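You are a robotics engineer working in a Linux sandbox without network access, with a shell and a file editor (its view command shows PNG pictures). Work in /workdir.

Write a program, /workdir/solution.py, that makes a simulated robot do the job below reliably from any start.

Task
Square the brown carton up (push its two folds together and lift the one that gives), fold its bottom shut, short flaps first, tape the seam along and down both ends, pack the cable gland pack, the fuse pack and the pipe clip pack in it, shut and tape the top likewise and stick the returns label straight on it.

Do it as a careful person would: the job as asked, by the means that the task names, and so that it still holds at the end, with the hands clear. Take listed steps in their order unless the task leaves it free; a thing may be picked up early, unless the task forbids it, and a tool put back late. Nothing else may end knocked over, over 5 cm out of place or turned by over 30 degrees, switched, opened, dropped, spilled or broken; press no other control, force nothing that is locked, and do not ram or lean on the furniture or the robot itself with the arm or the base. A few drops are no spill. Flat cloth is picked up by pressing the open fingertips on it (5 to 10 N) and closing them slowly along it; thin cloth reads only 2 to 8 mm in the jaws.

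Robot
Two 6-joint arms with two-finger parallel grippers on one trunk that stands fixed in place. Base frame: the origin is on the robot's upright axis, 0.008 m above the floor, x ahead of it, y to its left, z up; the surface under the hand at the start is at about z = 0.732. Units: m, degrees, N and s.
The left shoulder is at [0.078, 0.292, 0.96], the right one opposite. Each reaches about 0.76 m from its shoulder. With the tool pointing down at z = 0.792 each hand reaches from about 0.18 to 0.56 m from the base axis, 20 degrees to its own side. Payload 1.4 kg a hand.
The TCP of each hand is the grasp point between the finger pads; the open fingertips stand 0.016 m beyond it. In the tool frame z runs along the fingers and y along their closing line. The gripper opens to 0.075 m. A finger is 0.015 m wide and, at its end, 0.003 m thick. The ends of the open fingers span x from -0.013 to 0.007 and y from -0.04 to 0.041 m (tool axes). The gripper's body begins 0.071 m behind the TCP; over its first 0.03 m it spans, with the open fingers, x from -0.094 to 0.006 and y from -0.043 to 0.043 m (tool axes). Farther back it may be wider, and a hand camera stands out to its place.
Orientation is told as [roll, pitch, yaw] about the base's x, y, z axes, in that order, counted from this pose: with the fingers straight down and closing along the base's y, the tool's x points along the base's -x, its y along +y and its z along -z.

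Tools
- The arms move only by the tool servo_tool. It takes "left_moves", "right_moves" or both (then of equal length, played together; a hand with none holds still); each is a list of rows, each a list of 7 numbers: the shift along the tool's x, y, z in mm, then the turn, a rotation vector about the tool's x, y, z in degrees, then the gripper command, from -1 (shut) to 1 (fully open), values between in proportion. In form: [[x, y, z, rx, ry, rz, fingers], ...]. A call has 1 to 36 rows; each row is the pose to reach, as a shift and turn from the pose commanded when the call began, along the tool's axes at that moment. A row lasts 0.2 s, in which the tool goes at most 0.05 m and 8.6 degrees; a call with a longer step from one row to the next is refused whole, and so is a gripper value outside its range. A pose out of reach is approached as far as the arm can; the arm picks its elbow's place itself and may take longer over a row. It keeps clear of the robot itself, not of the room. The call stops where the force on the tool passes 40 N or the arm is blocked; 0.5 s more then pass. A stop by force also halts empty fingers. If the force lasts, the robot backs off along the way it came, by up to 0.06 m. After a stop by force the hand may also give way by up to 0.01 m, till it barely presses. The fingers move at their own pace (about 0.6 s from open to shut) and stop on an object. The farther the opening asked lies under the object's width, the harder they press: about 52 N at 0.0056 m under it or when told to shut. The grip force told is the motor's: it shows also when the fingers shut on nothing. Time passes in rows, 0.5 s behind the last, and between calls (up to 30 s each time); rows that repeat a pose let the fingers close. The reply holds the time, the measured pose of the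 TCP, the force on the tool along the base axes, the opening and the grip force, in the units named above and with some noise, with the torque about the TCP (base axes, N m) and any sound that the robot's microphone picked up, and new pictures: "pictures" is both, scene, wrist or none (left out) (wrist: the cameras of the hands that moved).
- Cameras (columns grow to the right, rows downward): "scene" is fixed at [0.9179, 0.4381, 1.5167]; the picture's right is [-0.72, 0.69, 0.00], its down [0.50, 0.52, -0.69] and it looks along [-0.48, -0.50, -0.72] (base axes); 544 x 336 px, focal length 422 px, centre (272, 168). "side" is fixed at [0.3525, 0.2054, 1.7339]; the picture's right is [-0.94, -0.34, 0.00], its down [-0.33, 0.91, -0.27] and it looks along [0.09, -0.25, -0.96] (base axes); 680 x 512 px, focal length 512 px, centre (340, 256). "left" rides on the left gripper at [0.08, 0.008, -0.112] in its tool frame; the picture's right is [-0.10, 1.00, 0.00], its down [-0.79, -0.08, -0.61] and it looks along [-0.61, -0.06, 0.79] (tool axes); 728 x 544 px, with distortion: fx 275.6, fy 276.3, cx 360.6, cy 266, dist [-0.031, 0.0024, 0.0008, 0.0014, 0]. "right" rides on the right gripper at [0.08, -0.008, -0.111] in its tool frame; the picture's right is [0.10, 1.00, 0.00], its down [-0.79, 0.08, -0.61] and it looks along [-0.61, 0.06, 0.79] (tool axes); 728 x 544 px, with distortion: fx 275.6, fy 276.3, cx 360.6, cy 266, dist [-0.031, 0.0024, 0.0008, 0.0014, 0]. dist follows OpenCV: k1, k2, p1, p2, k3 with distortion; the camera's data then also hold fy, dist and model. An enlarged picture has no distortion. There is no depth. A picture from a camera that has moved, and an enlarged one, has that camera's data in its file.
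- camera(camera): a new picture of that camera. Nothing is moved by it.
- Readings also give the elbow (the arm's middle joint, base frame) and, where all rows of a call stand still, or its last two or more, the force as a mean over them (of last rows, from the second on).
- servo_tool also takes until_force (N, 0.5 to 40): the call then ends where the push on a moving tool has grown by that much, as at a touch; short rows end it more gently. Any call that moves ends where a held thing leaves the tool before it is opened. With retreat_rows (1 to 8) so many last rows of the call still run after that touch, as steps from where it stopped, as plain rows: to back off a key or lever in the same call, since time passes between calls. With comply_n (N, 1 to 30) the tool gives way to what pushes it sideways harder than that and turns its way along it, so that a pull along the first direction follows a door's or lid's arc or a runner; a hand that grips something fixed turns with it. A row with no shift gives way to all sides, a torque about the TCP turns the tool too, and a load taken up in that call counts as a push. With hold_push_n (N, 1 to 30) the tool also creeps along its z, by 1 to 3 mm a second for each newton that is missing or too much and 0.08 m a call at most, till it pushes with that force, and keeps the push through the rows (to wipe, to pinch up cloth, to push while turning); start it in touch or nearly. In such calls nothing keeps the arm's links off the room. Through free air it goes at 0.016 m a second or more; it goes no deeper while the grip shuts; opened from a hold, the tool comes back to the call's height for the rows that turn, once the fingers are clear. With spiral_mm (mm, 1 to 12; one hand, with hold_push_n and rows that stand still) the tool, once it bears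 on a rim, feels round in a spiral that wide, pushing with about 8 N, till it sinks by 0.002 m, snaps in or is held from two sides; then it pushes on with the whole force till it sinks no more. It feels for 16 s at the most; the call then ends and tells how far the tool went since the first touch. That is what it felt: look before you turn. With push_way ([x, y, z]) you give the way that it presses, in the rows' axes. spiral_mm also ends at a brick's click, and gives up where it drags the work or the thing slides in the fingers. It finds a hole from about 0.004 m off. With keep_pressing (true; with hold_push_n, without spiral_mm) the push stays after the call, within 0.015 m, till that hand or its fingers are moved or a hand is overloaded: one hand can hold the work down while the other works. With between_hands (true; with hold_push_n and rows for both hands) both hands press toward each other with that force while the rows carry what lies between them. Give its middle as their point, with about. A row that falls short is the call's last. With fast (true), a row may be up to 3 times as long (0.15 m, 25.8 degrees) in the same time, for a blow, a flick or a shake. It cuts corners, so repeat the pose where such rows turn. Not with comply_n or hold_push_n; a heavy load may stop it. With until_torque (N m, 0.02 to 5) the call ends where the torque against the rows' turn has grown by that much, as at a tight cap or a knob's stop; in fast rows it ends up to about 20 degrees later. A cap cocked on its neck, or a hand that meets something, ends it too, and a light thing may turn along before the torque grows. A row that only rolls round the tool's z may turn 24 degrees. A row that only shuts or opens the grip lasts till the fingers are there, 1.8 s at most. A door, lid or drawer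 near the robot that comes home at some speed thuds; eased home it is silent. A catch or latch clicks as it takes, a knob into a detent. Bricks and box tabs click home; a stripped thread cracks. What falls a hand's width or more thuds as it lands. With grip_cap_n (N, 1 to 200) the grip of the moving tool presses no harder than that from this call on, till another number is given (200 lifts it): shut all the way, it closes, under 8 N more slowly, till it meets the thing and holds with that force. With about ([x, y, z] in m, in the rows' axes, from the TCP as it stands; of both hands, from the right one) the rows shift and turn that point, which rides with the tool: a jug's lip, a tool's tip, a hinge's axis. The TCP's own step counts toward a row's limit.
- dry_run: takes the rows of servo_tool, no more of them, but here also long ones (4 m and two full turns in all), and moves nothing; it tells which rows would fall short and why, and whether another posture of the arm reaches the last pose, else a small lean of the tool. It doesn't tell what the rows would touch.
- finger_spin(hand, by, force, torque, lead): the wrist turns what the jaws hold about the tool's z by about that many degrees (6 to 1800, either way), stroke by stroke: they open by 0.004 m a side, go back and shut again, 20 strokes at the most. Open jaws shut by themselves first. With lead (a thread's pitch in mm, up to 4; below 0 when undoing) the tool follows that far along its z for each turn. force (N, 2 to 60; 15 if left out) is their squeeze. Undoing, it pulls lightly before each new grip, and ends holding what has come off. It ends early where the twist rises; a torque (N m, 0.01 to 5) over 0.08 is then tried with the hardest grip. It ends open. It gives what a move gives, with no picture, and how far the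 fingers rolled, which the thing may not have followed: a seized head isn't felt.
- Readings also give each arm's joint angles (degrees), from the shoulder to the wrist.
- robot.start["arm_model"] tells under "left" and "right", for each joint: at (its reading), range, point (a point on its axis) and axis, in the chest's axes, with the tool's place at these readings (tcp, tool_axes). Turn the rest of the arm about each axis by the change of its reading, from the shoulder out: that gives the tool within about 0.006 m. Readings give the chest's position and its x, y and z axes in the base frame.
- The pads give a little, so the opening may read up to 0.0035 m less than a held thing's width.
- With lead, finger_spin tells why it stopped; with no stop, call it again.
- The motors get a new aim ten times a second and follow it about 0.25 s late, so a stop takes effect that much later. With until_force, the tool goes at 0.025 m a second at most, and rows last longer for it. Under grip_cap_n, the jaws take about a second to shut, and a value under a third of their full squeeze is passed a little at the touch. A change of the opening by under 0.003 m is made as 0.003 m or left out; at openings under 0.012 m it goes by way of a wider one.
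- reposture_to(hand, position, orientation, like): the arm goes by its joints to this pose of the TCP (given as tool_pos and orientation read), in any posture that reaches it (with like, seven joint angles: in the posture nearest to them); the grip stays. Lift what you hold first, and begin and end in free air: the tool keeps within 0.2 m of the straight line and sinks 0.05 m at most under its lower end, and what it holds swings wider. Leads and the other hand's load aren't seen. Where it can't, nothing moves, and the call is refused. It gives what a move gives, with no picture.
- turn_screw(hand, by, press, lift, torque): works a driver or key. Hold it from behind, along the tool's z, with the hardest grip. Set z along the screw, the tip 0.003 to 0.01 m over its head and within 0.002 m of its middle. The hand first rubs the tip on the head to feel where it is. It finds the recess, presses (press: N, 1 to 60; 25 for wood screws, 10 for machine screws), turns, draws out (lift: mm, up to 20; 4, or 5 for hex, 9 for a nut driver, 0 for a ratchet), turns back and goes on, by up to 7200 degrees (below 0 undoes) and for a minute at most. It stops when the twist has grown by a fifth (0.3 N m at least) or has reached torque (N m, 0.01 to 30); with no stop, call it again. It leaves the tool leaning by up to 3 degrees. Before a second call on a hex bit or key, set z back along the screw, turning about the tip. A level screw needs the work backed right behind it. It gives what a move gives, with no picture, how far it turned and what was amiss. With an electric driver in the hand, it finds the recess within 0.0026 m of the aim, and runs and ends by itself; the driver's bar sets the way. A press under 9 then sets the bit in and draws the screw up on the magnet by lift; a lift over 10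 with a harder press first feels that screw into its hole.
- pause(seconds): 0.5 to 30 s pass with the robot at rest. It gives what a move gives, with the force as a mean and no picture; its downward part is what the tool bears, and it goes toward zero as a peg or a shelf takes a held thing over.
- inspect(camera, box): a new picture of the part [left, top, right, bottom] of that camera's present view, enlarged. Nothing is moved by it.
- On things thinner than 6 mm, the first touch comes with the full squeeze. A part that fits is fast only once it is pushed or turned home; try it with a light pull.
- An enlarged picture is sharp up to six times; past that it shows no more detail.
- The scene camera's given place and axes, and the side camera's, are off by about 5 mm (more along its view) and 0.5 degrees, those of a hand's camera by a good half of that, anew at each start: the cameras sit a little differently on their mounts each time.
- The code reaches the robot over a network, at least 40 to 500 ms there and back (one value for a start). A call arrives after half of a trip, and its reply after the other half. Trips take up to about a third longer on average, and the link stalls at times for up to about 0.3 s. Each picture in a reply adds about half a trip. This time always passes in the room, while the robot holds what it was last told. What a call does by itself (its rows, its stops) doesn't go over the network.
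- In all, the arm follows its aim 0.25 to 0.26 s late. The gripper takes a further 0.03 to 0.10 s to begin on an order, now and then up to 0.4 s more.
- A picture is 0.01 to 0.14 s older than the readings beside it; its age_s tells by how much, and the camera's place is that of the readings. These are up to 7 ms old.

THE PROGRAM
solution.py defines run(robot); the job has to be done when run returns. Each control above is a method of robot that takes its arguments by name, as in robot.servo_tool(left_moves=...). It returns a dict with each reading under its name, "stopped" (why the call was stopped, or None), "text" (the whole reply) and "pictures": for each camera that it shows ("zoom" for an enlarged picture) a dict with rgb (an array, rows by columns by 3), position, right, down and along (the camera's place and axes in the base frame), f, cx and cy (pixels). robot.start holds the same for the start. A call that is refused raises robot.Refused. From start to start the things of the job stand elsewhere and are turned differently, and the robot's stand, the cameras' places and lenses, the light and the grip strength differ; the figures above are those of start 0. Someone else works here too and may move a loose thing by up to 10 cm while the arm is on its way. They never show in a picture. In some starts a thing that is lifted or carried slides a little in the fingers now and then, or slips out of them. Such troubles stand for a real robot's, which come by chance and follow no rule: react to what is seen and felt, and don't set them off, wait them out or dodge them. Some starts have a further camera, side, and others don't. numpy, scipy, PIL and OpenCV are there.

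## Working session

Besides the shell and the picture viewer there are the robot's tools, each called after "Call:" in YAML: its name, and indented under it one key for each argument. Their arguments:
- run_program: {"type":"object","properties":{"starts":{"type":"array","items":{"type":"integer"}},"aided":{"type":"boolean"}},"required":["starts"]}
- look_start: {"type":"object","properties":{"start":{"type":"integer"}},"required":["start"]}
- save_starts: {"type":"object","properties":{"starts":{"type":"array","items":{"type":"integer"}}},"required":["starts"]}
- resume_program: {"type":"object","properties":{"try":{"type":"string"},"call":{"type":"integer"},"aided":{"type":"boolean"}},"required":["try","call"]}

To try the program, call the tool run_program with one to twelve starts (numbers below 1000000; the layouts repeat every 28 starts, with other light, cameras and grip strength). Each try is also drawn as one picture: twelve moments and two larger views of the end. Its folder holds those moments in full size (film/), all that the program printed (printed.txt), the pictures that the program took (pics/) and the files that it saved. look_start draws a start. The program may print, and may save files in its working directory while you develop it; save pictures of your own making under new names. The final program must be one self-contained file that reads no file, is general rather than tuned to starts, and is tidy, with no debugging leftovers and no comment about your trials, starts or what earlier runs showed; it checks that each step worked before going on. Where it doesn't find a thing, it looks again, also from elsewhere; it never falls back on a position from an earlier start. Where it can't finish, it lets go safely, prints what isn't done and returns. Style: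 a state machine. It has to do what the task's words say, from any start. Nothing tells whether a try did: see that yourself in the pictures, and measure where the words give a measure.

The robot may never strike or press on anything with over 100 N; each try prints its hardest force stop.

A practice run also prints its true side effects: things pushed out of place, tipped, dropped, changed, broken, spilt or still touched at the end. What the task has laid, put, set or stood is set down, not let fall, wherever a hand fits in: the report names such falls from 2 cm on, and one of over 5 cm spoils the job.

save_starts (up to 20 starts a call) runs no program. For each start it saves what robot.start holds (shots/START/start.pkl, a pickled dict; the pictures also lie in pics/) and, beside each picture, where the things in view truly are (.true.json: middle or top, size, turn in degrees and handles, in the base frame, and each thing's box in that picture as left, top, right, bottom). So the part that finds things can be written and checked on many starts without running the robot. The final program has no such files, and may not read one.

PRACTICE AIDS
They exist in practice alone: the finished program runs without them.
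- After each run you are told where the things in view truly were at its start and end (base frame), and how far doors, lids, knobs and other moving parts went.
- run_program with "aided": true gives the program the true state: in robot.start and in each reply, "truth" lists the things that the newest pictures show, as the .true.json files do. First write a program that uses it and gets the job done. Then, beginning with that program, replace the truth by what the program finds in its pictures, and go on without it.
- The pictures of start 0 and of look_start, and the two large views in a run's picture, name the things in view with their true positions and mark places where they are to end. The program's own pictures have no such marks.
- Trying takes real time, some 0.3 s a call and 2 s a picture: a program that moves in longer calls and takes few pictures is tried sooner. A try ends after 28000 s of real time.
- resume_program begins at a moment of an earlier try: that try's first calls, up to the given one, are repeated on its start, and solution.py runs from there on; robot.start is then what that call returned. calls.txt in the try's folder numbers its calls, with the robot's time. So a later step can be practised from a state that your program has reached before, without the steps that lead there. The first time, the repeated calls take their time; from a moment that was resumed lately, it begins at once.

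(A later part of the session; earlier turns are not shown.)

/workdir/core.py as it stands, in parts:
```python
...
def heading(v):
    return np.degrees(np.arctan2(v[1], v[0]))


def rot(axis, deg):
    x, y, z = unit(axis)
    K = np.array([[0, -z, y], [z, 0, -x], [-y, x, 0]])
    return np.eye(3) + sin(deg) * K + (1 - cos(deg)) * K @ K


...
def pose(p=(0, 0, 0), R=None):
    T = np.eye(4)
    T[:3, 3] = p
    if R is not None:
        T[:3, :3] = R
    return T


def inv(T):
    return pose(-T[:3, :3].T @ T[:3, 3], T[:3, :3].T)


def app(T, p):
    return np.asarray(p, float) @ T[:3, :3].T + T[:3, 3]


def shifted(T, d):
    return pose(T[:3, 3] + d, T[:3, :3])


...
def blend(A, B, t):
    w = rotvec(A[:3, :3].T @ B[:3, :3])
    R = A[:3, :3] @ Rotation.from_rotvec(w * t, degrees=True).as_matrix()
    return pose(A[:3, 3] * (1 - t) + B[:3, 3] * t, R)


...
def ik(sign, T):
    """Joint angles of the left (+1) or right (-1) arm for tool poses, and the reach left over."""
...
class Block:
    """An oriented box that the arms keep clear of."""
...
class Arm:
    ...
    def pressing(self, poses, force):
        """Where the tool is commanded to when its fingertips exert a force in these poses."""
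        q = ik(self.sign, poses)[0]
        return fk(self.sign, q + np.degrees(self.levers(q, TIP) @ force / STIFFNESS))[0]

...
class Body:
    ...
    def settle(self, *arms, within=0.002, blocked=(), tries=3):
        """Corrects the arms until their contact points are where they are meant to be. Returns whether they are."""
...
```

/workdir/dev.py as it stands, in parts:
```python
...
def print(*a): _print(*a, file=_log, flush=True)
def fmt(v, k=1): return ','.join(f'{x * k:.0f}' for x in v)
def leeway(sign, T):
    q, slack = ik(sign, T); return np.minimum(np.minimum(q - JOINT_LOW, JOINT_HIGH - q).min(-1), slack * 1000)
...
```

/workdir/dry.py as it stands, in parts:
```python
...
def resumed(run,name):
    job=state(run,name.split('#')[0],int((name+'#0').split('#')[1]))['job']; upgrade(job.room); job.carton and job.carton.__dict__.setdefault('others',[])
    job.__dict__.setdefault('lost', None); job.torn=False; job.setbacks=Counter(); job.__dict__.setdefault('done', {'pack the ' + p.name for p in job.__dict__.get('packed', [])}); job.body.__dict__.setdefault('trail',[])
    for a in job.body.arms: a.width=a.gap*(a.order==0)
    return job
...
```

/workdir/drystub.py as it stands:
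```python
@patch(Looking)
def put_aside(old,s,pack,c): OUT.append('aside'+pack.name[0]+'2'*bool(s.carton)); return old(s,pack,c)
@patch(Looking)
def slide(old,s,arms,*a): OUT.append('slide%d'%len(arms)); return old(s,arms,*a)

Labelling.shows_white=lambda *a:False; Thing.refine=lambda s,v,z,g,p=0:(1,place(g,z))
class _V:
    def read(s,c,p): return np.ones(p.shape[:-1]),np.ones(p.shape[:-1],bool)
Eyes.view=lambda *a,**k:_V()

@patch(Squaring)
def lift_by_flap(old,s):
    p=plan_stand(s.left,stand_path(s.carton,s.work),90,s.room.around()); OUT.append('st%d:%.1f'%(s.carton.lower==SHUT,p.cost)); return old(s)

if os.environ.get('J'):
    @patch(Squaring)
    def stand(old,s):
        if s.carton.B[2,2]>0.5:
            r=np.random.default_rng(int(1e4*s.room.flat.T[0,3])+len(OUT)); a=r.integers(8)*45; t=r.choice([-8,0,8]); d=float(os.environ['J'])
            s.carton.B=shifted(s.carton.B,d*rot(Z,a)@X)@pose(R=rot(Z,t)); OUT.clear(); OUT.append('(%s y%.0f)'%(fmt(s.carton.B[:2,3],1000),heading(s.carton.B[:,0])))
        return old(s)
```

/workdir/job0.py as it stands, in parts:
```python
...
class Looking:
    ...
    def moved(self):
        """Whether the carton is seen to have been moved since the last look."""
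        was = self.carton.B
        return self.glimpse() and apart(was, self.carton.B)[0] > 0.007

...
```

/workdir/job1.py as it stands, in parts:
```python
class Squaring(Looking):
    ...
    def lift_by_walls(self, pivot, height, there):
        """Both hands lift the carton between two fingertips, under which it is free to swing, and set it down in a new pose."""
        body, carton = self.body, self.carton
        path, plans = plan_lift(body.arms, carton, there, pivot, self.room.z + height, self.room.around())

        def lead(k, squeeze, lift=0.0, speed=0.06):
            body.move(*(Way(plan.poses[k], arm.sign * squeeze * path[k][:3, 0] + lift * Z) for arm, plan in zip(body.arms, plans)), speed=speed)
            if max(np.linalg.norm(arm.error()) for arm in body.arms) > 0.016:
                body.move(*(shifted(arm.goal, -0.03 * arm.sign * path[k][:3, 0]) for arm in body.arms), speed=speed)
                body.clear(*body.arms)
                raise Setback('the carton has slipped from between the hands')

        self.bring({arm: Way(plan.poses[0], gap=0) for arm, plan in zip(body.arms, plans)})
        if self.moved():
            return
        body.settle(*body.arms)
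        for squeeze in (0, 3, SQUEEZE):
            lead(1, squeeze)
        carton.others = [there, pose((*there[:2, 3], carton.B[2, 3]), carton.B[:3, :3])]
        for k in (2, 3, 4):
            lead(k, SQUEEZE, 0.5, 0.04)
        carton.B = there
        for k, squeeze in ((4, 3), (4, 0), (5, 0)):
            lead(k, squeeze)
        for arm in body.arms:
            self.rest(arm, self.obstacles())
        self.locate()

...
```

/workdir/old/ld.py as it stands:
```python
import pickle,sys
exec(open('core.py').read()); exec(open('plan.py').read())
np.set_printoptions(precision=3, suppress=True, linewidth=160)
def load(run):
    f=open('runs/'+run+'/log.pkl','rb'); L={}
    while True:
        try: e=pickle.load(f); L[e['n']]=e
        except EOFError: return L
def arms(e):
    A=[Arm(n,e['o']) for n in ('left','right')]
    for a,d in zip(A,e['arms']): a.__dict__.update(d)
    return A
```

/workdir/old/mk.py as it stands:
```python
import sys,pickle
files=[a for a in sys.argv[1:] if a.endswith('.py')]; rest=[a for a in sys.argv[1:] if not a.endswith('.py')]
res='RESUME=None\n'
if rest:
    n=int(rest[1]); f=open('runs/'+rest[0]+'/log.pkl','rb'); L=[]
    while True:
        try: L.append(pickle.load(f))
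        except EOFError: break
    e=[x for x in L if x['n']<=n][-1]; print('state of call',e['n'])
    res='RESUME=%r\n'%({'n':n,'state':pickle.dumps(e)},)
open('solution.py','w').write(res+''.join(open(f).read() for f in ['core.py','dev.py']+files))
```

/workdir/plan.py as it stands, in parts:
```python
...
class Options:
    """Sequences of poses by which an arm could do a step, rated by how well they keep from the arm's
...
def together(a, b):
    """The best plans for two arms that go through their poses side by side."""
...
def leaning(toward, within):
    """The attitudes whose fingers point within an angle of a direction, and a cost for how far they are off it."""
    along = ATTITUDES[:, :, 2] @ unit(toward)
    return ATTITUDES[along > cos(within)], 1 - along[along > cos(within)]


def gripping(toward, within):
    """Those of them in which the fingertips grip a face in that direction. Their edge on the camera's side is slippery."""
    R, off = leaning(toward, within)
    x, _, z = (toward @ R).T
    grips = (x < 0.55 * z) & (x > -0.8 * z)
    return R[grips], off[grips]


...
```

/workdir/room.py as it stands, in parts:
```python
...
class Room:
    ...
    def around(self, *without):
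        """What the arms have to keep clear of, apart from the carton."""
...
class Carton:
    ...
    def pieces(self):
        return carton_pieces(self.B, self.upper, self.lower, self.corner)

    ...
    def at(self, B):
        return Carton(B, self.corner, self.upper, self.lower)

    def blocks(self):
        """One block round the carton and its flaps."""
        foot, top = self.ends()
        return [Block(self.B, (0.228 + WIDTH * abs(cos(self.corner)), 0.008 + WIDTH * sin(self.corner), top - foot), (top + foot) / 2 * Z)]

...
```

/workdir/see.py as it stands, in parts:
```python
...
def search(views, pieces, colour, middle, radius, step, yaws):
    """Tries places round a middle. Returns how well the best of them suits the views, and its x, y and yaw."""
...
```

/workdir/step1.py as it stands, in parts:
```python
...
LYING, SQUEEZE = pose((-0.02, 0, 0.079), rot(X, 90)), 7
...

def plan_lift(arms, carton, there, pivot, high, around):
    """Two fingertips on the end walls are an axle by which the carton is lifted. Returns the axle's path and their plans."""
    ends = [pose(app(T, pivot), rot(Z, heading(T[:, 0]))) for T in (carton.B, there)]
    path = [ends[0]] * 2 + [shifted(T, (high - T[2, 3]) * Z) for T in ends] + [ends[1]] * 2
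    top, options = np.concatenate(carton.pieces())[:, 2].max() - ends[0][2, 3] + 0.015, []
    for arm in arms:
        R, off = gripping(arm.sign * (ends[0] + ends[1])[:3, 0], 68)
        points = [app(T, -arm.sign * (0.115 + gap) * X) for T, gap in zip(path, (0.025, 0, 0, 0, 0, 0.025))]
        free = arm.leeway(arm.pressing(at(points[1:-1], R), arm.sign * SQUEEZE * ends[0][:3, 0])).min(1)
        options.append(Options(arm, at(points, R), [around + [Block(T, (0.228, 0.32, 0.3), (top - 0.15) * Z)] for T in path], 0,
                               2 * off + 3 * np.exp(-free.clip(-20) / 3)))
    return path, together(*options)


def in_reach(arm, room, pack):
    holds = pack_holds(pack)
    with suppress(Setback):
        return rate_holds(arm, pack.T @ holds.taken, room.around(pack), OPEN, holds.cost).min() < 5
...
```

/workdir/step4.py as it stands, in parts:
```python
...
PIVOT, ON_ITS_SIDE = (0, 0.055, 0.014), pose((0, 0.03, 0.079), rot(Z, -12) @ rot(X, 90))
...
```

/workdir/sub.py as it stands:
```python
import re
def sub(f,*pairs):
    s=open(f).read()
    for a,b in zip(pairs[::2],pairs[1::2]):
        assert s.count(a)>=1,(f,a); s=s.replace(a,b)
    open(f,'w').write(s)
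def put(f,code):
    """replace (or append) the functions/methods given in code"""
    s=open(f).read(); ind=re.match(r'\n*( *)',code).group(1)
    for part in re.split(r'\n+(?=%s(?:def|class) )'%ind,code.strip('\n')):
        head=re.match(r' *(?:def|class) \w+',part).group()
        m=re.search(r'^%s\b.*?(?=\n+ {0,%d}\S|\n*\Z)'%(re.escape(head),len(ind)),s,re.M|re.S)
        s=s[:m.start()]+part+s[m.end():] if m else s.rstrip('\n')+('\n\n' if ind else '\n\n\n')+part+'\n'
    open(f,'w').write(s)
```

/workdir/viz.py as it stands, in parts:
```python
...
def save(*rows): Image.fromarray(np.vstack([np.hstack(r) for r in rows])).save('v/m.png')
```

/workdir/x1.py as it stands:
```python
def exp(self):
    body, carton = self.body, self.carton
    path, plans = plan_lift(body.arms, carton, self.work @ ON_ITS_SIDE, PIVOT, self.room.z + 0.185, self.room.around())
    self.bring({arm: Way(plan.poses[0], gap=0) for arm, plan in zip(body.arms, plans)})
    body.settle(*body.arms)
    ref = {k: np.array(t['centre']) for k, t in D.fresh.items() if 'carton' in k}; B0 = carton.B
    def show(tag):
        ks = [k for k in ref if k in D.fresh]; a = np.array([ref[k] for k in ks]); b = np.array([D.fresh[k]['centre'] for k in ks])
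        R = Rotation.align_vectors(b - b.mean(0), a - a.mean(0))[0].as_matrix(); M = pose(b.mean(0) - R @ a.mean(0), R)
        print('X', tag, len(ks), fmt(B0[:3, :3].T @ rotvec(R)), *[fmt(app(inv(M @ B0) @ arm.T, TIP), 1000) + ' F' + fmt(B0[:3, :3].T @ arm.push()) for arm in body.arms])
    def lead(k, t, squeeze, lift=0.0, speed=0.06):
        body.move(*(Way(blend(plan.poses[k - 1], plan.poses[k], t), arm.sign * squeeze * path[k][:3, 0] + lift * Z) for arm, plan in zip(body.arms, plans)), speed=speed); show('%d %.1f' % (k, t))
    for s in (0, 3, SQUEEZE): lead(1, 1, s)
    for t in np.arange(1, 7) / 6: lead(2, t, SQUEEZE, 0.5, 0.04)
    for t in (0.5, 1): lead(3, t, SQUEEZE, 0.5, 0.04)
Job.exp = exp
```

Call:
resume_program:
  try: "110_start73"
  call: 582
  aided: true

```text
start 73: the program ran to its end; ended at 724 s after 5 calls; force stops 0; side effects: none; picture: runs/112_start73/film.png
truly, at the start (base frame, m): brown carton middle [0.468, 0.028, 0.739], turned -73.0 degrees; cable gland pack middle [0.383, 0.209, 0.758], turned 0.0 degrees; brown carton inside top [0.425, 0.015, 0.816], turned -73.0 degrees; fuse pack middle [0.486, 0.23, 0.748], turned -74.0 degrees; pipe clip pack middle [0.488, 0.44, 0.757], turned -58.0 degrees; returns label middle [0.614, 0.271, 0.813], turned -113.0 degrees; brown carton left bottom flap middle [0.376, 0.037, 0.746], turned to 0.0 degrees (shut 90.0, open 0.0); brown carton front bottom flap middle [0.383, 0.002, 0.739], turned to 0.0 degrees (shut 90.0, open 0.0); brown carton back bottom flap middle [0.427, -0.141, 0.749], turned to 0.0 degrees (shut 90.0, open 0.0); brown carton left wall middle [0.457, 0.062, 0.746], turned to 2.0 degrees (shut 90.0, open 0.0); brown carton back wall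 middle [0.512, -0.115, 0.749], turned to 178.0 degrees (shut 90.0, open 0.0); brown carton left top flap middle [0.538, 0.087, 0.746], turned to 0.0 degrees (shut 90.0, open 0.0); brown carton front top flap middle [0.552, 0.055, 0.739], turned to 0.0 degrees (shut 90.0, open 0.0); brown carton back top flap middle [0.597, -0.089, 0.749], turned to 0.0 degrees (shut 90.0, open 0.0); label feeder middle [0.638, 0.262, 0.775], turned -113.0 degrees
truly, at the end (base frame, m): brown carton middle [0.393, -0.133, 0.864], turned -38.0 degrees; cable gland pack middle [0.383, 0.209, 0.758], turned 0.0 degrees; brown carton inside top [0.441, -0.072, 0.909], turned -38.0 degrees; fuse pack middle [0.486, 0.23, 0.748], turned -74.0 degrees; pipe clip pack middle [0.488, 0.44, 0.757], turned -58.0 degrees; returns label middle [0.614, 0.271, 0.813], turned -113.0 degrees; brown carton right wall middle [0.529, -0.141, 0.864], turned to 89.9 degrees (shut 90.0, open 0.0); brown carton left wall middle [0.353, -0.003, 0.864], turned to 89.9 degrees (shut 90.0, open 0.0); brown carton right bottom flap middle [0.499, -0.117, 0.911], turned to 90.0 degrees (shut 90.0, open 0.0); brown carton left bottom flap middle [0.383, -0.027, 0.911], turned to 90.0 degrees (shut 90.0, open 0.0); brown carton right top flap middle [0.529, -0.141, 0.779], turned to 0.0 degrees (shut 90.0, open 0.0); brown carton left top flap middle [0.353, -0.003, 0.779], turned to 0.5 degrees (shut 90.0, open 0.0); brown carton back bottom flap middle [0.465, -0.042, 0.915], turned to 90.3 degrees (shut 90.0, open 0.0); brown carton back wall middle [0.488, -0.011, 0.864], turned to 90.1 degrees (shut 90.0, open 0.0); brown carton front bottom flap middle [0.417, -0.103, 0.915], turned to 90.3 degrees (shut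 90.0, open 0.0); brown carton back top flap middle [0.488, -0.012, 0.775], turned to 0.4 degrees (shut 90.0, open 0.0)
truly, parts that move: brown carton left bottom flap turns from 90 (shut) to 0 (open) degrees: 0 at the start, 0 to 112.6 on the way, 90 at the end; brown carton front bottom flap turns from 90 (shut) to 0 (open) degrees: 0 at the start, -2.4 to 90.3 on the way, 90.3 at the end; brown carton back bottom flap turns from 90 (shut) to 0 (open) degrees: 0 at the start, -7.6 to 90.3 on the way, 90.3 at the end; brown carton left wall turns from 90 (shut) to 0 (open) degrees: 2 at the start, 2 to 135 on the way, 89.9 at the end; brown carton back wall turns from 90 (shut) to 0 (open) degrees: 178 at the start, 45 to 178 on the way, 90.1 at the end; brown carton left top flap turns from 90 (shut) to 0 (open) degrees: 0 at the start, 0 to 0.5 on the way, 0.5 at the end; brown carton front top flap turns from 90 (shut) to 0 (open) degrees: 0 at the start, -7.7 to 2 on the way, 1.7 at the end; brown carton back top flap turns from 90 (shut) to 0 (open) degrees: 0 at the start, 0 to 8 on the way, 0.4 at the end
```

```bash
cd /workdir && d=$(ls -d runs/* | tail -1); echo $d; grep -E "^X|^!" $d/log.txt
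```

```text
runs/112_start73
!CRASH Traceback (most recent call last):
```

```bash
cd /workdir && tail -5 runs/112_start73/log.txt | cut -c1-200
```

```text
    ref = {k: np.array(t['centre']) for k, t in D.fresh.items() if 'carton' in k}; B0 = carton.B
                       ~^^^^^^^^^^
KeyError: 'centre'

= end 587 685s wall 90 bbf=90 fbf=90 ftf=2 lbf=90 @440,-72,864 y-38 t90
```

```bash
cd /workdir && sed -i "s/if 'carton' in k}/if 'carton' in k and 'centre' in t}/" x1.py && python3 mk.py 110_start73 turn as=exp x1.py
```

```text
resume 110_start73 582
```

Call:
resume_program:
  try: "110_start73"
  call: 582
  aided: true

```text
start 73: the program ran to its end; ended at 734 s after 15 calls; force stops 0; side effects: pk carton right is still touched; pk carton left is still touched; picture: runs/113_start73/film.png
truly, at the start (base frame, m): brown carton middle [0.468, 0.028, 0.739], turned -73.0 degrees; cable gland pack middle [0.383, 0.209, 0.758], turned 0.0 degrees; brown carton inside top [0.425, 0.015, 0.816], turned -73.0 degrees; fuse pack middle [0.486, 0.23, 0.748], turned -74.0 degrees; pipe clip pack middle [0.488, 0.44, 0.757], turned -58.0 degrees; returns label middle [0.614, 0.271, 0.813], turned -113.0 degrees; brown carton left bottom flap middle [0.376, 0.037, 0.746], turned to 0.0 degrees (shut 90.0, open 0.0); brown carton front bottom flap middle [0.383, 0.002, 0.739], turned to 0.0 degrees (shut 90.0, open 0.0); brown carton back bottom flap middle [0.427, -0.141, 0.749], turned to 0.0 degrees (shut 90.0, open 0.0); brown carton left wall middle [0.457, 0.062, 0.746], turned to 2.0 degrees (shut 90.0, open 0.0); brown carton back wall middle [0.512, -0.115, 0.749], turned to 178.0 degrees (shut 90.0, open 0.0); brown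 carton left top flap middle [0.538, 0.087, 0.746], turned to 0.0 degrees (shut 90.0, open 0.0); brown carton front top flap middle [0.552, 0.055, 0.739], turned to 0.0 degrees (shut 90.0, open 0.0); brown carton back top flap middle [0.597, -0.089, 0.749], turned to 0.0 degrees (shut 90.0, open 0.0); label feeder middle [0.638, 0.262, 0.775], turned -113.0 degrees
truly, at the end (base frame, m): brown carton middle [0.366, -0.128, 0.842], turned -57.0 degrees; cable gland pack middle [0.383, 0.209, 0.758], turned 0.0 degrees; brown carton inside top [0.399, -0.106, 0.921], turned -57.0 degrees; fuse pack middle [0.486, 0.23, 0.748], turned -74.0 degrees; pipe clip pack middle [0.488, 0.44, 0.757], turned -58.0 degrees; returns label middle [0.614, 0.271, 0.813], turned -113.0 degrees; brown carton right wall middle [0.481, -0.186, 0.883], turned to 89.9 degrees (shut 90.0, open 0.0); brown carton left wall middle [0.358, 0.001, 0.883], turned to 89.9 degrees (shut 90.0, open 0.0); brown carton right bottom flap middle [0.439, -0.168, 0.923], turned to 90.0 degrees (shut 90.0, open 0.0); brown carton left bottom flap middle [0.358, -0.045, 0.923], turned to 90.0 degrees (shut 90.0, open 0.0); brown carton right top flap middle [0.519, -0.161, 0.812], turned to 0.0 degrees (shut 90.0, open 0.0); brown carton left top flap middle [0.397, 0.026, 0.812], turned to 0.5 degrees (shut 90.0, open 0.0); brown carton back bottom flap middle [0.424, -0.09, 0.947], turned to 90.3 degrees (shut 90.0, open 0.0); brown carton back wall middle [0.474, -0.057, 0.925], turned to 90.1 degrees (shut 90.0, open 0.0); brown carton front bottom flap middle [0.37, -0.126, 0.905], turned to 90.2 degrees (shut 90.0, open 0.0); brown carton back top flap middle [0.514, -0.031, 0.85], turned to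 0.4 degrees (shut 90.0, open 0.0)
truly, parts that move: brown carton left bottom flap turns from 90 (shut) to 0 (open) degrees: 0 at the start, 0 to 90 on the way, 90 at the end; brown carton front bottom flap turns from 90 (shut) to 0 (open) degrees: 0 at the start, 0 to 90.3 on the way, 90.2 at the end; brown carton back bottom flap turns from 90 (shut) to 0 (open) degrees: 0 at the start, 0 to 90.3 on the way, 90.3 at the end; brown carton left wall turns from 90 (shut) to 0 (open) degrees: 2 at the start, 2 to 89.9 on the way, 89.9 at the end; brown carton back wall turns from 90 (shut) to 0 (open) degrees: 178 at the start, 90.1 to 178 on the way, 90.1 at the end; brown carton left top flap turns from 90 (shut) to 0 (open) degrees: 0 at the start, 0 to 0.5 on the way, 0.5 at the end; brown carton front top flap turns from 90 (shut) to 0 (open) degrees: 0 at the start, 0 to 4.5 on the way, 4.5 at the end; brown carton back top flap turns from 90 (shut) to 0 (open) degrees: 0 at the start, 0 to 0.4 on the way, 0.4 at the end
```

```bash
cd /workdir && d=$(ls -d runs/* | tail -1); echo $d; grep -E "^X|^!" $d/log.txt; tail -3 $d/log.txt | cut -c1-200
```

```text
runs/113_start73
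X 1 1.0 11 0,-0,0 -115,57,11 F0,-1,1 116,53,12 F-0,0,-0
X 1 1.0 11 0,-0,0 -113,57,11 F2,-0,2 114,53,12 F-3,0,-0
X 1 1.0 11 0,-1,0 -113,58,12 F6,-0,2 113,54,12 F-7,1,-0
X 2 0.2 11 2,1,0 -112,58,12 F6,-0,2 113,53,13 F-7,0,0
X 2 0.3 11 6,1,0 -112,57,12 F6,-0,2 113,53,13 F-7,0,1
X 2 0.5 11 9,1,0 -112,56,13 F6,-0,1 113,52,13 F-7,0,1
X 2 0.7 11 15,0,1 -112,56,13 F5,0,2 114,51,12 F-7,1,1
X 2 0.8 11 20,0,0 -112,54,13 F5,0,2 113,51,12 F-7,0,1
X 2 1.0 11 27,0,0 -112,53,13 F4,1,3 113,50,12 F-6,1,1
X 3 0.5 11 31,-2,-7 -112,53,13 F6,-1,2 113,49,12 F-8,-1,1
X 3 1.0 11 33,-5,-18 -113,54,12 F5,-2,2 112,50,11 F-7,-0,1
X 3 1.0 11 33,-5,-18 -113,54,12 F5,-2,2 112,50,11 F-7,-0,1
Not done: pack the cable gland pack, pack the fuse pack, pack the pipe clip pack, fold the top, tape the top, put the tape gun back, stick the label on straight.
= end 597 15s wall 90 bbf=90 fbf=90 ftf=4 lbf=90 rbf=90 @420,-92,884 y-57 t57
```

```bash
cd /workdir && for r in 093_start34 093_start47 094_start58 094_start64 104_start70 104_start72 110_start57 110_start66 110_start68 110_start69 110_start73 110_start74 110_start27; do echo -n "$r: "; grep -E "^~ [0-9]+ hold|slipped" runs/$r/log.txt | python3 -c "
import sys,re
o=[]
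for l in sys.stdin:
    if 'slipped' in l:
        if l[0]=='!': o.append('SLIP@'+l.split()[1]+l.split()[3])
        continue
    m=re.search(r'~ (\d+) hold \(.(-?\d+),(-?\d+),(-?\d+)',l)
    if m and max(abs(int(m[2])),abs(int(m[4])))>4: o.append('%s:%s,%s'%(m[1],m[2],m[4]))
print(' '.join(o))"; done
```

```text
093_start34: 494:7,-4
093_start47: 389:-1,-7 420:2,-7
094_start58: 67:-1,-5 281:0,5 SLIP@400carton
094_start64: SLIP@388carton SLIP@412carton
104_start70: 73:-4,-7
104_start72: 91:6,-3
110_start57: 70:2,-6 93:-3,-12 151:-5,-12 169:-3,-12 227:-5,-4 249:-3,-7 SLIP@559carton 638:-9,-7 660:-3,-10 680:-3,-10 701:-5,-11 720:-2,-10 742:-8,-10 761:-4,-9 790:-6,-8 809:-6,-11 829:-6,-14 850:-6,-10 870:-6,-12 889:-10,-13
110_start66: 69:10,3
110_start68: SLIP@718carton 784:-1,-8 853:-6,-4 1022:2,5 1041:1,-6 1102:-1,6
110_start69: 95:-2,-8 113:-3,-6 291:-2,7 310:1,-6 357:-1,6 422:0,-7 454:4,-14 474:3,-9 496:3,-14 541:4,-5
110_start73: 448:-0,-8 SLIP@595carton 641:-5,-3 677:-5,-5 710:-7,-8 729:-5,-9 750:-5,-10 771:-7,-9
110_start74: 70:5,-4 388:0,-5 494:3,-6 675:-0,-7
110_start27: 66:-6,-5 485:-4,7
```

```bash
cd /workdir && cat > t3.py <<'E'
import sys; sys.argv=sys.argv[:1]
exec(open('dry.py').read())
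for run in ('110_start73','110_start57'):
  job=resumed(run,'turn'); carton=job.carton; room=job.room; arm=job.right; there=job.work@ON_ITS_SIDE; high=room.z+.185; around=room.around()
  ends = [pose(app(T, PIVOT), rot(Z, heading(T[:, 0]))) for T in (carton.B, there)]
  path = [ends[0]] * 2 + [shifted(T, (high - T[2, 3]) * Z) for T in ends] + [ends[1]] * 2
  top=np.concatenate(carton.pieces())[:, 2].max() - ends[0][2, 3] + 0.015
  R, off = leaning(arm.sign * (ends[0] + ends[1])[:3, 0], 68)
  points = [app(T, -arm.sign * (0.115 + gap) * X) for T, gap in zip(path, (0.025, 0, 0, 0, 0, 0.025))]
  free = arm.leeway(arm.pressing(at(points[1:-1], R), arm.sign * SQUEEZE * ends[0][:3, 0])).min(1); f0=arm.leeway(at(points,R)).min(1)
  r=Options(arm, at(points, R), [around + [Block(T, (0.228, 0.32, 0.3), (top - 0.15) * Z)] for T in path], 0,2 * off + 3 * np.exp(-free.clip(-20) / 3),5000).rating
  ang=lambda R,v:'%.0f/%.0f'%(np.degrees(np.arctan2(*(v@R)[[0,2]])),np.degrees(np.arctan2(*(v@R)[[1,2]])))
  for k in np.argsort(r)[:14]: print('%.1f'%r[k],ang(R[k],-ends[0][:3,0]),ang(R[k],-ends[1][:3,0]),'free %.0f %.0f'%(free[k],f0[k]),fmt(ik(-1,arm.pressing(at(points[2:4],R[k]),-7*ends[0][:3,0]))[0][0]))
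E
python3 t3.py
```

```text
1.8 59/-50 47/-23 free 25 28 -7,47,77,61,29,51
1.9 70/-36 57/1 free 27 33 -4,42,78,60,38,42
2.0 63/-36 49/-7 free 23 28 -6,48,74,63,28,37
2.0 37/56 13/41 free 12 18 -5,49,67,74,18,-52
2.2 73/10 61/34 free 16 23 -1,43,68,69,47,30
2.4 51/-54 46/-30 free 8 13 -5,51,65,79,39,63
2.4 70/1 56/23 free 25 31 -4,43,75,61,38,29
2.4 73/-34 62/10 free 18 25 -2,42,71,68,47,43
2.4 53/-58 43/-34 free 26 28 -7,46,81,59,29,65
2.5 19/58 0/42 free 14 18 -4,46,71,73,18,-66
2.5 57/-45 49/-16 free 5 10 -5,53,60,81,39,49
2.6 68/-54 56/-21 free 29 34 -5,41,81,58,38,56
2.6 72/45 57/48 free 15 21 -0,44,65,71,47,17
2.7 48/51 24/37 free 11 16 -5,52,63,76,19,-38
1.6 65/-19 57/1 free 14 20 -15,40,78,74,39,26
1.7 63/-41 56/-21 free 15 21 -16,39,81,73,39,39
2.1 69/-14 62/10 free 9 15 -12,38,74,77,48,30
2.1 39/-54 36/-42 free 10 14 -19,44,82,79,33,58
2.2 66/-47 57/-27 free 25 27 -18,35,93,57,29,40
2.2 67/-42 62/-18 free 11 18 -13,37,78,76,48,43
2.2 59/-54 53/-37 free 17 22 -17,37,84,71,39,53
2.4 65/12 56/23 free 12 19 -14,40,75,76,38,13
2.5 68/23 61/34 free 7 13 -11,39,72,78,47,17
2.5 22/-57 25/-46 free 11 15 -19,42,86,77,33,72
2.5 45/57 29/48 free 14 17 -16,37,84,72,19,-50
2.7 40/-59 34/-46 free 16 17 -20,42,92,65,22,56
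2.8 49/-49 43/-34 free 8 13 -18,46,78,80,32,44
2.8 62/-58 53/-42 free 25 27 -19,34,96,56,29,54
```

```bash
cd /workdir && python3 - <<'E'
from sub import *
sub('x1.py',"np.arange(1, 7) / 6","(0.55, 1)","    for t in (0.5, 1): lead(3, t, SQUEEZE, 0.5, 0.04)\n","","    body.settle(*body.arms)","    self.moved(); body.settle(*body.arms)")
E
python3 mk.py 110_start73 turn as=exp x1.py
```

```text
resume 110_start73 582
```

Call:
resume_program:
  try: "110_start73"
  call: 582
  aided: true

```text
start 73: the program ran to its end; ended at 731 s after 14 calls; force stops 0; side effects: pk carton right is still touched; pk carton left is still touched; picture: runs/114_start73/film.png
truly, at the start (base frame, m): brown carton middle [0.468, 0.028, 0.739], turned -73.0 degrees; cable gland pack middle [0.383, 0.209, 0.758], turned 0.0 degrees; brown carton inside top [0.425, 0.015, 0.816], turned -73.0 degrees; fuse pack middle [0.486, 0.23, 0.748], turned -74.0 degrees; pipe clip pack middle [0.488, 0.44, 0.757], turned -58.0 degrees; returns label middle [0.614, 0.271, 0.813], turned -113.0 degrees; brown carton left bottom flap middle [0.376, 0.037, 0.746], turned to 0.0 degrees (shut 90.0, open 0.0); brown carton front bottom flap middle [0.383, 0.002, 0.739], turned to 0.0 degrees (shut 90.0, open 0.0); brown carton back bottom flap middle [0.427, -0.141, 0.749], turned to 0.0 degrees (shut 90.0, open 0.0); brown carton left wall middle [0.457, 0.062, 0.746], turned to 2.0 degrees (shut 90.0, open 0.0); brown carton back wall middle [0.512, -0.115, 0.749], turned to 178.0 degrees (shut 90.0, open 0.0); brown carton left top flap middle [0.538, 0.087, 0.746], turned to 0.0 degrees (shut 90.0, open 0.0); brown carton front top flap middle [0.552, 0.055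, 0.739], turned to 0.0 degrees (shut 90.0, open 0.0); brown carton back top flap middle [0.597, -0.089, 0.749], turned to 0.0 degrees (shut 90.0, open 0.0); label feeder middle [0.638, 0.262, 0.775], turned -113.0 degrees
truly, at the end (base frame, m): brown carton middle [0.407, -0.115, 0.851], turned -38.0 degrees; cable gland pack middle [0.383, 0.209, 0.758], turned 0.0 degrees; brown carton inside top [0.437, -0.077, 0.926], turned -38.0 degrees; fuse pack middle [0.486, 0.23, 0.748], turned -74.0 degrees; pipe clip pack middle [0.488, 0.44, 0.757], turned -58.0 degrees; returns label middle [0.614, 0.271, 0.813], turned -113.0 degrees; brown carton right wall middle [0.538, -0.13, 0.886], turned to 89.9 degrees (shut 90.0, open 0.0); brown carton left wall middle [0.361, 0.008, 0.885], turned to 89.9 degrees (shut 90.0, open 0.0); brown carton right bottom flap middle [0.494, -0.123, 0.928], turned to 90.0 degrees (shut 90.0, open 0.0); brown carton left bottom flap middle [0.378, -0.032, 0.927], turned to 90.0 degrees (shut 90.0, open 0.0); brown carton right top flap middle [0.561, -0.1, 0.81], turned to 0.0 degrees (shut 90.0, open 0.0); brown carton left top flap middle [0.385, 0.037, 0.809], turned to 0.5 degrees (shut 90.0, open 0.0); brown carton back bottom flap middle [0.456, -0.052, 0.948], turned to 90.3 degrees (shut 90.0, open 0.0); brown carton back wall middle [0.491, -0.007, 0.92], turned to 90.1 degrees (shut 90.0, open 0.0); brown carton front bottom flap middle [0.414, -0.106, 0.913], turned to 90.3 degrees (shut 90.0, open 0.0); brown carton back top flap middle [0.516, 0.024, 0.841], turned to 0.4 degrees (shut 90.0, open 0.0)
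truly, parts that move: brown carton left bottom flap turns from 90 (shut) to 0 (open) degrees: 0 at the start, 0 to 90 on the way, 90 at the end; brown carton front bottom flap turns from 90 (shut) to 0 (open) degrees: 0 at the start, 0 to 90.3 on the way, 90.3 at the end; brown carton back bottom flap turns from 90 (shut) to 0 (open) degrees: 0 at the start, 0 to 90.3 on the way, 90.3 at the end; brown carton left wall turns from 90 (shut) to 0 (open) degrees: 2 at the start, 2 to 89.9 on the way, 89.9 at the end; brown carton back wall turns from 90 (shut) to 0 (open) degrees: 178 at the start, 90.1 to 178 on the way, 90.1 at the end; brown carton left top flap turns from 90 (shut) to 0 (open) degrees: 0 at the start, 0 to 0.5 on the way, 0.5 at the end; brown carton front top flap turns from 90 (shut) to 0 (open) degrees: 0 at the start, 0 to 1.7 on the way, 1.7 at the end; brown carton back top flap turns from 90 (shut) to 0 (open) degrees: 0 at the start, 0 to 0.4 on the way, 0.4 at the end
```

```bash
cd /workdir && d=$(ls -d runs/* | tail -1); echo $d; grep -E "^X|^!" $d/log.txt; grep -E "^ *59[345] " runs/110_start73/calls.txt | cut -c1-200
```

```text
runs/114_start73
X 1 1.0 11 0,-0,0 -112,60,11 F1,-0,2 117,53,12 F-0,1,0
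X 1 1.0 11 0,-0,0 -112,61,11 F3,-0,2 116,53,12 F-4,-1,-0
X 1 1.0 11 0,-1,0 -111,61,12 F5,0,2 114,54,12 F-7,-0,-0
X 2 0.6 11 12,0,0 -110,59,13 F4,0,3 115,53,12 F-8,-1,0
X 2 1.0 11 27,-0,0 -110,56,14 F3,1,3 115,51,12 F-8,-2,0
593 730.0 s servo_tool
594 732.6 s servo_tool
595 733.9 s servo_tool
```

```bash
cd /workdir && for r in runs/09[3-4]_* runs/10[0-4]_* runs/110_*; do grep -E "^  [0-9]+ lead" $r/log.txt | python3 -c "
import sys,re
L=sys.stdin.read().splitlines(); o=[]; p=0
for l in L:
    n=int(l.split()[0]); m=re.search(r'y(-?\d+) t(\d+)',l)
    if n!=p+1: o.append('| %d y%s:'%(n,m and m[1])); k=0
    k+=1; p=n
    if 3<k<7: o.append(m[2] if m else '?')
if o: print('$r'[5:],*o)"; done
```

```text
093_start34 | 299 y-45: 157 177 180 | 323 y-48: 68 90 90
093_start47 | 304 y-45: 172 176 177 | 327 y-48: 58 72 90
094_start58 | 397 y-40: 180
094_start64 | 232 y-37: 90 90 90 | 385 y-43: 90 | 409 y-45: 180
103_start64 | 385 y-43: 170 180 | 409 y-48: 176 167 168
104_start70 | 347 y-45: 90 90 90
104_start72 | 274 y-55: 90 91 91
110_start57 | 555 y-46: 180 180 | 577 y-50: 164 167 173
110_start68 | 569 y-36: 90 79 81 | 713 y-39: 138 180 180 | 738 y-45: 165 167 176
110_start69 | 376 y-38: 158 176 179
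110_start73 | 591 y-38: 180 180
110_start74 | 338 y-41: 123 166 180
```

```bash
cd /workdir && python3 - <<'E'
from sub import *
sub('x1.py',"Job.exp","    for s in (7, 7, 6, 5, 4, 3, 2, 1): lead(2, 1, s, 0.5)\nJob.exp","(0.55, 1)","(1,)")
E
python3 mk.py 110_start73 turn as=exp x1.py
```

```text
resume 110_start73 582
```

Call:
resume_program:
  try: "110_start73"
  call: 582
  aided: true

```text
start 73: the program ran to its end; ended at 736 s after 21 calls; force stops 0; side effects: pk carton right is still touched; pk carton left is still touched; picture: runs/115_start73/film.png
truly, at the start (base frame, m): brown carton middle [0.468, 0.028, 0.739], turned -73.0 degrees; cable gland pack middle [0.383, 0.209, 0.758], turned 0.0 degrees; brown carton inside top [0.425, 0.015, 0.816], turned -73.0 degrees; fuse pack middle [0.486, 0.23, 0.748], turned -74.0 degrees; pipe clip pack middle [0.488, 0.44, 0.757], turned -58.0 degrees; returns label middle [0.614, 0.271, 0.813], turned -113.0 degrees; brown carton left bottom flap middle [0.376, 0.037, 0.746], turned to 0.0 degrees (shut 90.0, open 0.0); brown carton front bottom flap middle [0.383, 0.002, 0.739], turned to 0.0 degrees (shut 90.0, open 0.0); brown carton back bottom flap middle [0.427, -0.141, 0.749], turned to 0.0 degrees (shut 90.0, open 0.0); brown carton left wall middle [0.457, 0.062, 0.746], turned to 2.0 degrees (shut 90.0, open 0.0); brown carton back wall middle [0.512, -0.115, 0.749], turned to 178.0 degrees (shut 90.0, open 0.0); brown carton left top flap middle [0.538, 0.087, 0.746], turned to 0.0 degrees (shut 90.0, open 0.0); brown carton front top flap middle [0.552, 0.055, 0.739], turned to 0.0 degrees (shut 90.0, open 0.0); brown carton back top flap middle [0.597,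 -0.089, 0.749], turned to 0.0 degrees (shut 90.0, open 0.0); label feeder middle [0.638, 0.262, 0.775], turned -113.0 degrees
truly, at the end (base frame, m): brown carton middle [0.41, -0.113, 0.848], turned -38.0 degrees; cable gland pack middle [0.383, 0.209, 0.758], turned 0.0 degrees; brown carton inside top [0.437, -0.077, 0.925], turned -38.0 degrees; fuse pack middle [0.486, 0.23, 0.748], turned -74.0 degrees; pipe clip pack middle [0.488, 0.44, 0.757], turned -58.0 degrees; returns label middle [0.614, 0.271, 0.813], turned -113.0 degrees; brown carton right wall middle [0.539, -0.128, 0.886], turned to 89.9 degrees (shut 90.0, open 0.0); brown carton left wall middle [0.362, 0.009, 0.886], turned to 89.9 degrees (shut 90.0, open 0.0); brown carton right bottom flap middle [0.495, -0.123, 0.927], turned to 90.0 degrees (shut 90.0, open 0.0); brown carton left bottom flap middle [0.378, -0.033, 0.927], turned to 90.0 degrees (shut 90.0, open 0.0); brown carton right top flap middle [0.565, -0.096, 0.812], turned to 0.0 degrees (shut 90.0, open 0.0); brown carton left top flap middle [0.388, 0.041, 0.811], turned to 0.5 degrees (shut 90.0, open 0.0); brown carton back bottom flap middle [0.456, -0.052, 0.949], turned to 90.3 degrees (shut 90.0, open 0.0); brown carton back wall middle [0.492, -0.007, 0.923], turned to 90.1 degrees (shut 90.0, open 0.0); brown carton front bottom flap middle [0.415, -0.106, 0.911], turned to 90.2 degrees (shut 90.0, open 0.0); brown carton back top flap middle [0.518, 0.027, 0.846], turned to 0.4 degrees (shut 90.0, open 0.0)
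truly, parts that move: brown carton left bottom flap turns from 90 (shut) to 0 (open) degrees: 0 at the start, 0 to 90 on the way, 90 at the end; brown carton front bottom flap turns from 90 (shut) to 0 (open) degrees: 0 at the start, 0 to 90.3 on the way, 90.2 at the end; brown carton back bottom flap turns from 90 (shut) to 0 (open) degrees: 0 at the start, 0 to 90.3 on the way, 90.3 at the end; brown carton left wall turns from 90 (shut) to 0 (open) degrees: 2 at the start, 2 to 89.9 on the way, 89.9 at the end; brown carton back wall turns from 90 (shut) to 0 (open) degrees: 178 at the start, 90.1 to 178 on the way, 90.1 at the end; brown carton left top flap turns from 90 (shut) to 0 (open) degrees: 0 at the start, 0 to 0.5 on the way, 0.5 at the end; brown carton front top flap turns from 90 (shut) to 0 (open) degrees: 0 at the start, 0 to 1.7 on the way, 1.7 at the end; brown carton back top flap turns from 90 (shut) to 0 (open) degrees: 0 at the start, 0 to 0.4 on the way, 0.4 at the end
```

```bash
cd /workdir && d=$(ls -d runs/* | tail -1); echo $d; grep -E "^X|^!" $d/log.txt; ls $d/film
```

```text
runs/115_start73
X 1 1.0 11 -0,-0,0 -112,59,12 F-0,-0,1 117,53,11 F-1,-1,-1
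X 1 1.0 11 -0,-0,0 -111,60,12 F2,-0,2 116,53,11 F-3,-0,-0
X 1 1.0 11 0,-1,0 -111,61,12 F6,-0,2 114,53,10 F-7,-0,-0
X 2 1.0 11 26,1,-0 -110,56,14 F5,0,2 115,50,11 F-7,-0,0
X 2 1.0 11 26,1,-0 -110,56,14 F5,0,2 115,50,11 F-7,0,1
X 2 1.0 11 26,1,-0 -110,56,14 F5,0,2 115,50,11 F-7,0,1
X 2 1.0 11 28,0,-0 -110,56,14 F4,1,2 115,50,11 F-6,0,0
X 2 1.0 11 28,0,0 -110,56,14 F2,1,2 116,50,11 F-6,-1,0
X 2 1.0 11 28,0,0 -111,55,13 F1,1,3 116,50,11 F-4,0,1
X 2 1.0 11 29,-0,0 -111,55,13 F1,0,3 116,50,11 F-3,0,0
X 2 1.0 11 29,-1,0 -111,55,14 F0,1,3 117,49,11 F-1,2,1
X 2 1.0 11 29,0,0 -111,55,13 F-1,1,3 117,50,13 F-1,1,1
00_714s.png
01_714s.png
02_714s.png
03_714s.png
04_714s.png
05_714s.png
06_736s.png
07_736s.png
08_736s.png
09_736s.png
10_736s.png
11_736s.png
```

```bash
cd /workdir && python3 -c "
from PIL import Image
i=Image.open('runs/115_start73/film.png'); print(i.size); w,h=i.size; i.crop((0,int(h*0.55),w,h)).save('v/m.png')"
```

```text
(1280, 1000)
```

View /workdir/v/m.png

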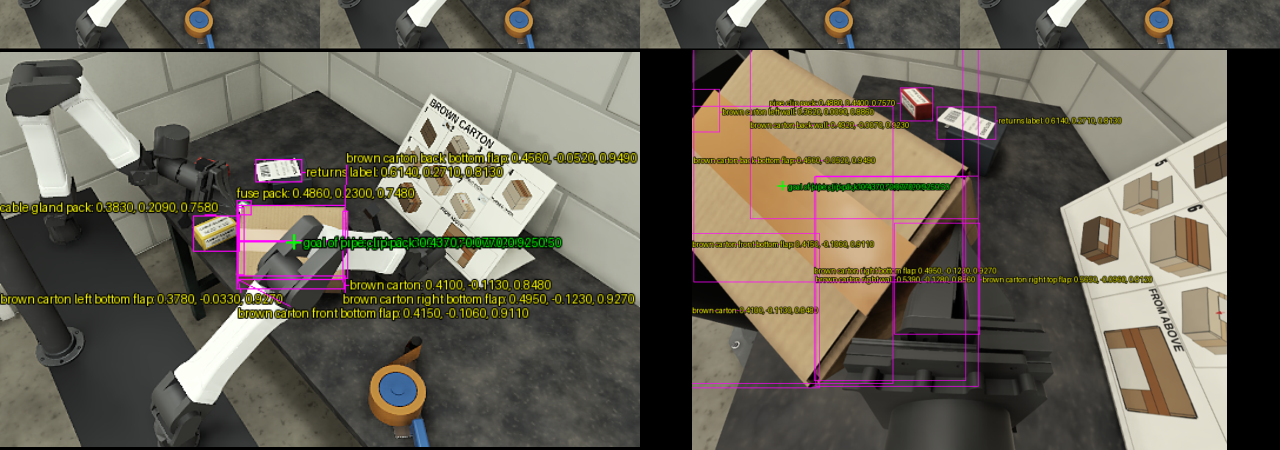

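```bash
cd /workdir && cat > e.py <<'E'
from sub import *
put('step1.py','''
def plan_lift(arms, carton, there, pivot, high, around):
    """Two fingertips on the end walls are an axle. It takes the carton to its new place just off the table, where the
    hands are better clear of it, and only then up. Returns the axle's path and the arms' plans."""
    first, last = (pose(app(T, pivot), rot(Z, heading(T[:, 0]))) for T in (carton.B, there))
    low = first[2, 3] + 0.003
    path = [first] * 2 + [shifted(T, (z - T[2, 3]) * Z) for T, z in ((first, low), (last, low), (last, high))] + [last] * 2
    swing = [blend(inv(first) @ carton.B @ pose(pivot), inv(last) @ there @ pose(pivot), t) @ inv(pose(pivot)) for t in np.linspace(0, 1, 5)]
    scenes = [around + [block for B in swing[:1 if k < 4 else 5] for block in carton.at(T @ B).blocks()] for k, T in enumerate(path)]
    options = []
    for arm in arms:
        R, off = gripping(arm.sign * (first + last)[:3, 0], 68)
        points = [app(T, -arm.sign * (0.115 + gap) * X) for T, gap in zip(path, (0.025, 0, 0, 0, 0, 0, 0.025))]
        free = arm.leeway(arm.pressing(at(points[1:-1], R), arm.sign * SQUEEZE * first[:3, 0])).min(1)
        options.append(Options(arm, at(points, R), scenes, 0, 2 * off + 3 * np.exp(-free.clip(-20) / 3)))
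    return path, together(*options)
''')
sub('job1.py',"""        for k in (2, 3, 4):
            lead(k, SQUEEZE, 0.5, 0.04)
""","""        for k in (2, 3, 4, 4, 5):
            lead(k, SQUEEZE, 0.5, 0.04)
""","((4, 3), (4, 0), (5, 0))","((5, 3), (5, 0), (6, 0))",
"carton.others = [there, pose((*there[:2, 3], carton.B[2, 3]), carton.B[:3, :3])]","carton.others = [there, path[3] @ inv(path[2]) @ carton.B]")
E
python3 e.py
cat > t3.py <<'E'
import sys; sys.argv=sys.argv[:1]
exec(open('dry.py').read())
for run in ('110_start73','110_start57','110_start68','110_start69','110_start74'):
  job=resumed(run,'turn'); carton=job.carton; room=job.room
  path,plans=plan_lift(job.body.arms,carton,job.work@ON_ITS_SIDE,PIVOT,room.z+.185,room.around())
  ang=lambda R,v:'%.0f/%.0f'%(np.degrees(np.arctan2(*(v@R)[[0,2]])),np.degrees(np.arctan2(*(v@R)[[1,2]])))
  print([(ang(p.poses[0,:3,:3],a.sign*path[0][:3,0]),ang(p.poses[0,:3,:3],a.sign*path[-1][:3,0]),'%.1f'%p.cost) for a,p in zip(job.body.arms,plans)])
E
python3 t3.py; python3 mk.py until=take_pack 110_start73 turn
```

```text
[('-18/17', '-20/-3', '0.4'), ('37/56', '13/41', '1.4')]
[('-16/14', '-20/3', '0.3'), ('22/-57', '25/-46', '1.5')]
[('-14/18', '-20/3', '0.5'), ('33/53', '13/41', '1.3')]
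[('-4/36', '-21/23', '0.9'), ('27/-55', '29/-34', '2.2')]
[('-15/18', '-20/3', '0.6'), ('26/-54', '24/-38', '1.7')]
resume 110_start73 582
```

Call:
resume_program:
  try: "110_start73"
  call: 582
  aided: true

```text
start 73: the program ran to its end; ended at 785 s after 45 calls; force stops 0; side effects: none; picture: runs/116_start73/film.png
truly, at the start (base frame, m): brown carton middle [0.468, 0.028, 0.739], turned -73.0 degrees; cable gland pack middle [0.383, 0.209, 0.758], turned 0.0 degrees; brown carton inside top [0.425, 0.015, 0.816], turned -73.0 degrees; fuse pack middle [0.486, 0.23, 0.748], turned -74.0 degrees; pipe clip pack middle [0.488, 0.44, 0.757], turned -58.0 degrees; returns label middle [0.614, 0.271, 0.813], turned -113.0 degrees; brown carton left bottom flap middle [0.376, 0.037, 0.746], turned to 0.0 degrees (shut 90.0, open 0.0); brown carton front bottom flap middle [0.383, 0.002, 0.739], turned to 0.0 degrees (shut 90.0, open 0.0); brown carton back bottom flap middle [0.427, -0.141, 0.749], turned to 0.0 degrees (shut 90.0, open 0.0); brown carton left wall middle [0.457, 0.062, 0.746], turned to 2.0 degrees (shut 90.0, open 0.0); brown carton back wall middle [0.512, -0.115, 0.749], turned to 178.0 degrees (shut 90.0, open 0.0); brown carton left top flap middle [0.538, 0.087, 0.746], turned to 0.0 degrees (shut 90.0, open 0.0); brown carton front top flap middle [0.552, 0.055, 0.739], turned to 0.0 degrees (shut 90.0, open 0.0); brown carton back top flap middle [0.597, -0.089, 0.749], turned to 0.0 degrees (shut 90.0, open 0.0); label feeder middle [0.638, 0.262, 0.775], turned -113.0 degrees
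truly, at the end (base frame, m): brown carton middle [0.514, -0.028, 0.79], turned -45.0 degrees; cable gland pack middle [0.383, 0.209, 0.758], turned 0.0 degrees; brown carton inside top [0.46, -0.083, 0.745], turned -45.0 degrees; fuse pack middle [0.486, 0.23, 0.748], turned -74.0 degrees; pipe clip pack middle [0.488, 0.44, 0.757], turned -58.0 degrees; returns label middle [0.614, 0.271, 0.813], turned -113.0 degrees; brown carton front top flap middle [0.515, -0.028, 0.879], turned to -1.3 degrees (shut 90.0, open 0.0); brown carton left top flap middle [0.381, -0.005, 0.875], turned to 0.5 degrees (shut 90.0, open 0.0); brown carton back top flap middle [0.407, -0.137, 0.879], turned to 1.2 degrees (shut 90.0, open 0.0); brown carton right top flap middle [0.54, -0.161, 0.875], turned to 0.0 degrees (shut 90.0, open 0.0); brown carton left wall middle [0.38, -0.005, 0.79], turned to 89.9 degrees (shut 90.0, open 0.0); brown carton front bottom flap middle [0.487, -0.055, 0.74], turned to 90.2 degrees (shut 90.0, open 0.0); brown carton left bottom flap middle [0.408, -0.031, 0.743], turned to 89.9 degrees (shut 90.0, open 0.0); brown carton back wall middle [0.406, -0.138, 0.79], turned to 90.1 degrees (shut 90.0, open 0.0); brown carton right wall middle [0.54, -0.161, 0.79], turned to 89.9 degrees (shut 90.0, open 0.0); brown carton back bottom flap middle [0.433, -0.111, 0.74], turned to 90.2 degrees (shut 90.0, open 0.0)
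truly, parts that move: brown carton left bottom flap turns from 90 (shut) to 0 (open) degrees: 0 at the start, 0 to 90 on the way, 89.9 at the end; brown carton front bottom flap turns from 90 (shut) to 0 (open) degrees: 0 at the start, 0 to 90.3 on the way, 90.2 at the end; brown carton back bottom flap turns from 90 (shut) to 0 (open) degrees: 0 at the start, 0 to 90.3 on the way, 90.2 at the end; brown carton left wall turns from 90 (shut) to 0 (open) degrees: 2 at the start, 2 to 89.9 on the way, 89.9 at the end; brown carton back wall turns from 90 (shut) to 0 (open) degrees: 178 at the start, 90.1 to 178 on the way, 90.1 at the end; brown carton left top flap turns from 90 (shut) to 0 (open) degrees: 0 at the start, 0 to 0.5 on the way, 0.5 at the end; brown carton front top flap turns from 90 (shut) to 0 (open) degrees: 0 at the start, -8.4 to 1.7 on the way, -1.3 at the end; brown carton back top flap turns from 90 (shut) to 0 (open) degrees: 0 at the start, 0 to 1.3 on the way, 1.2 at the end
```

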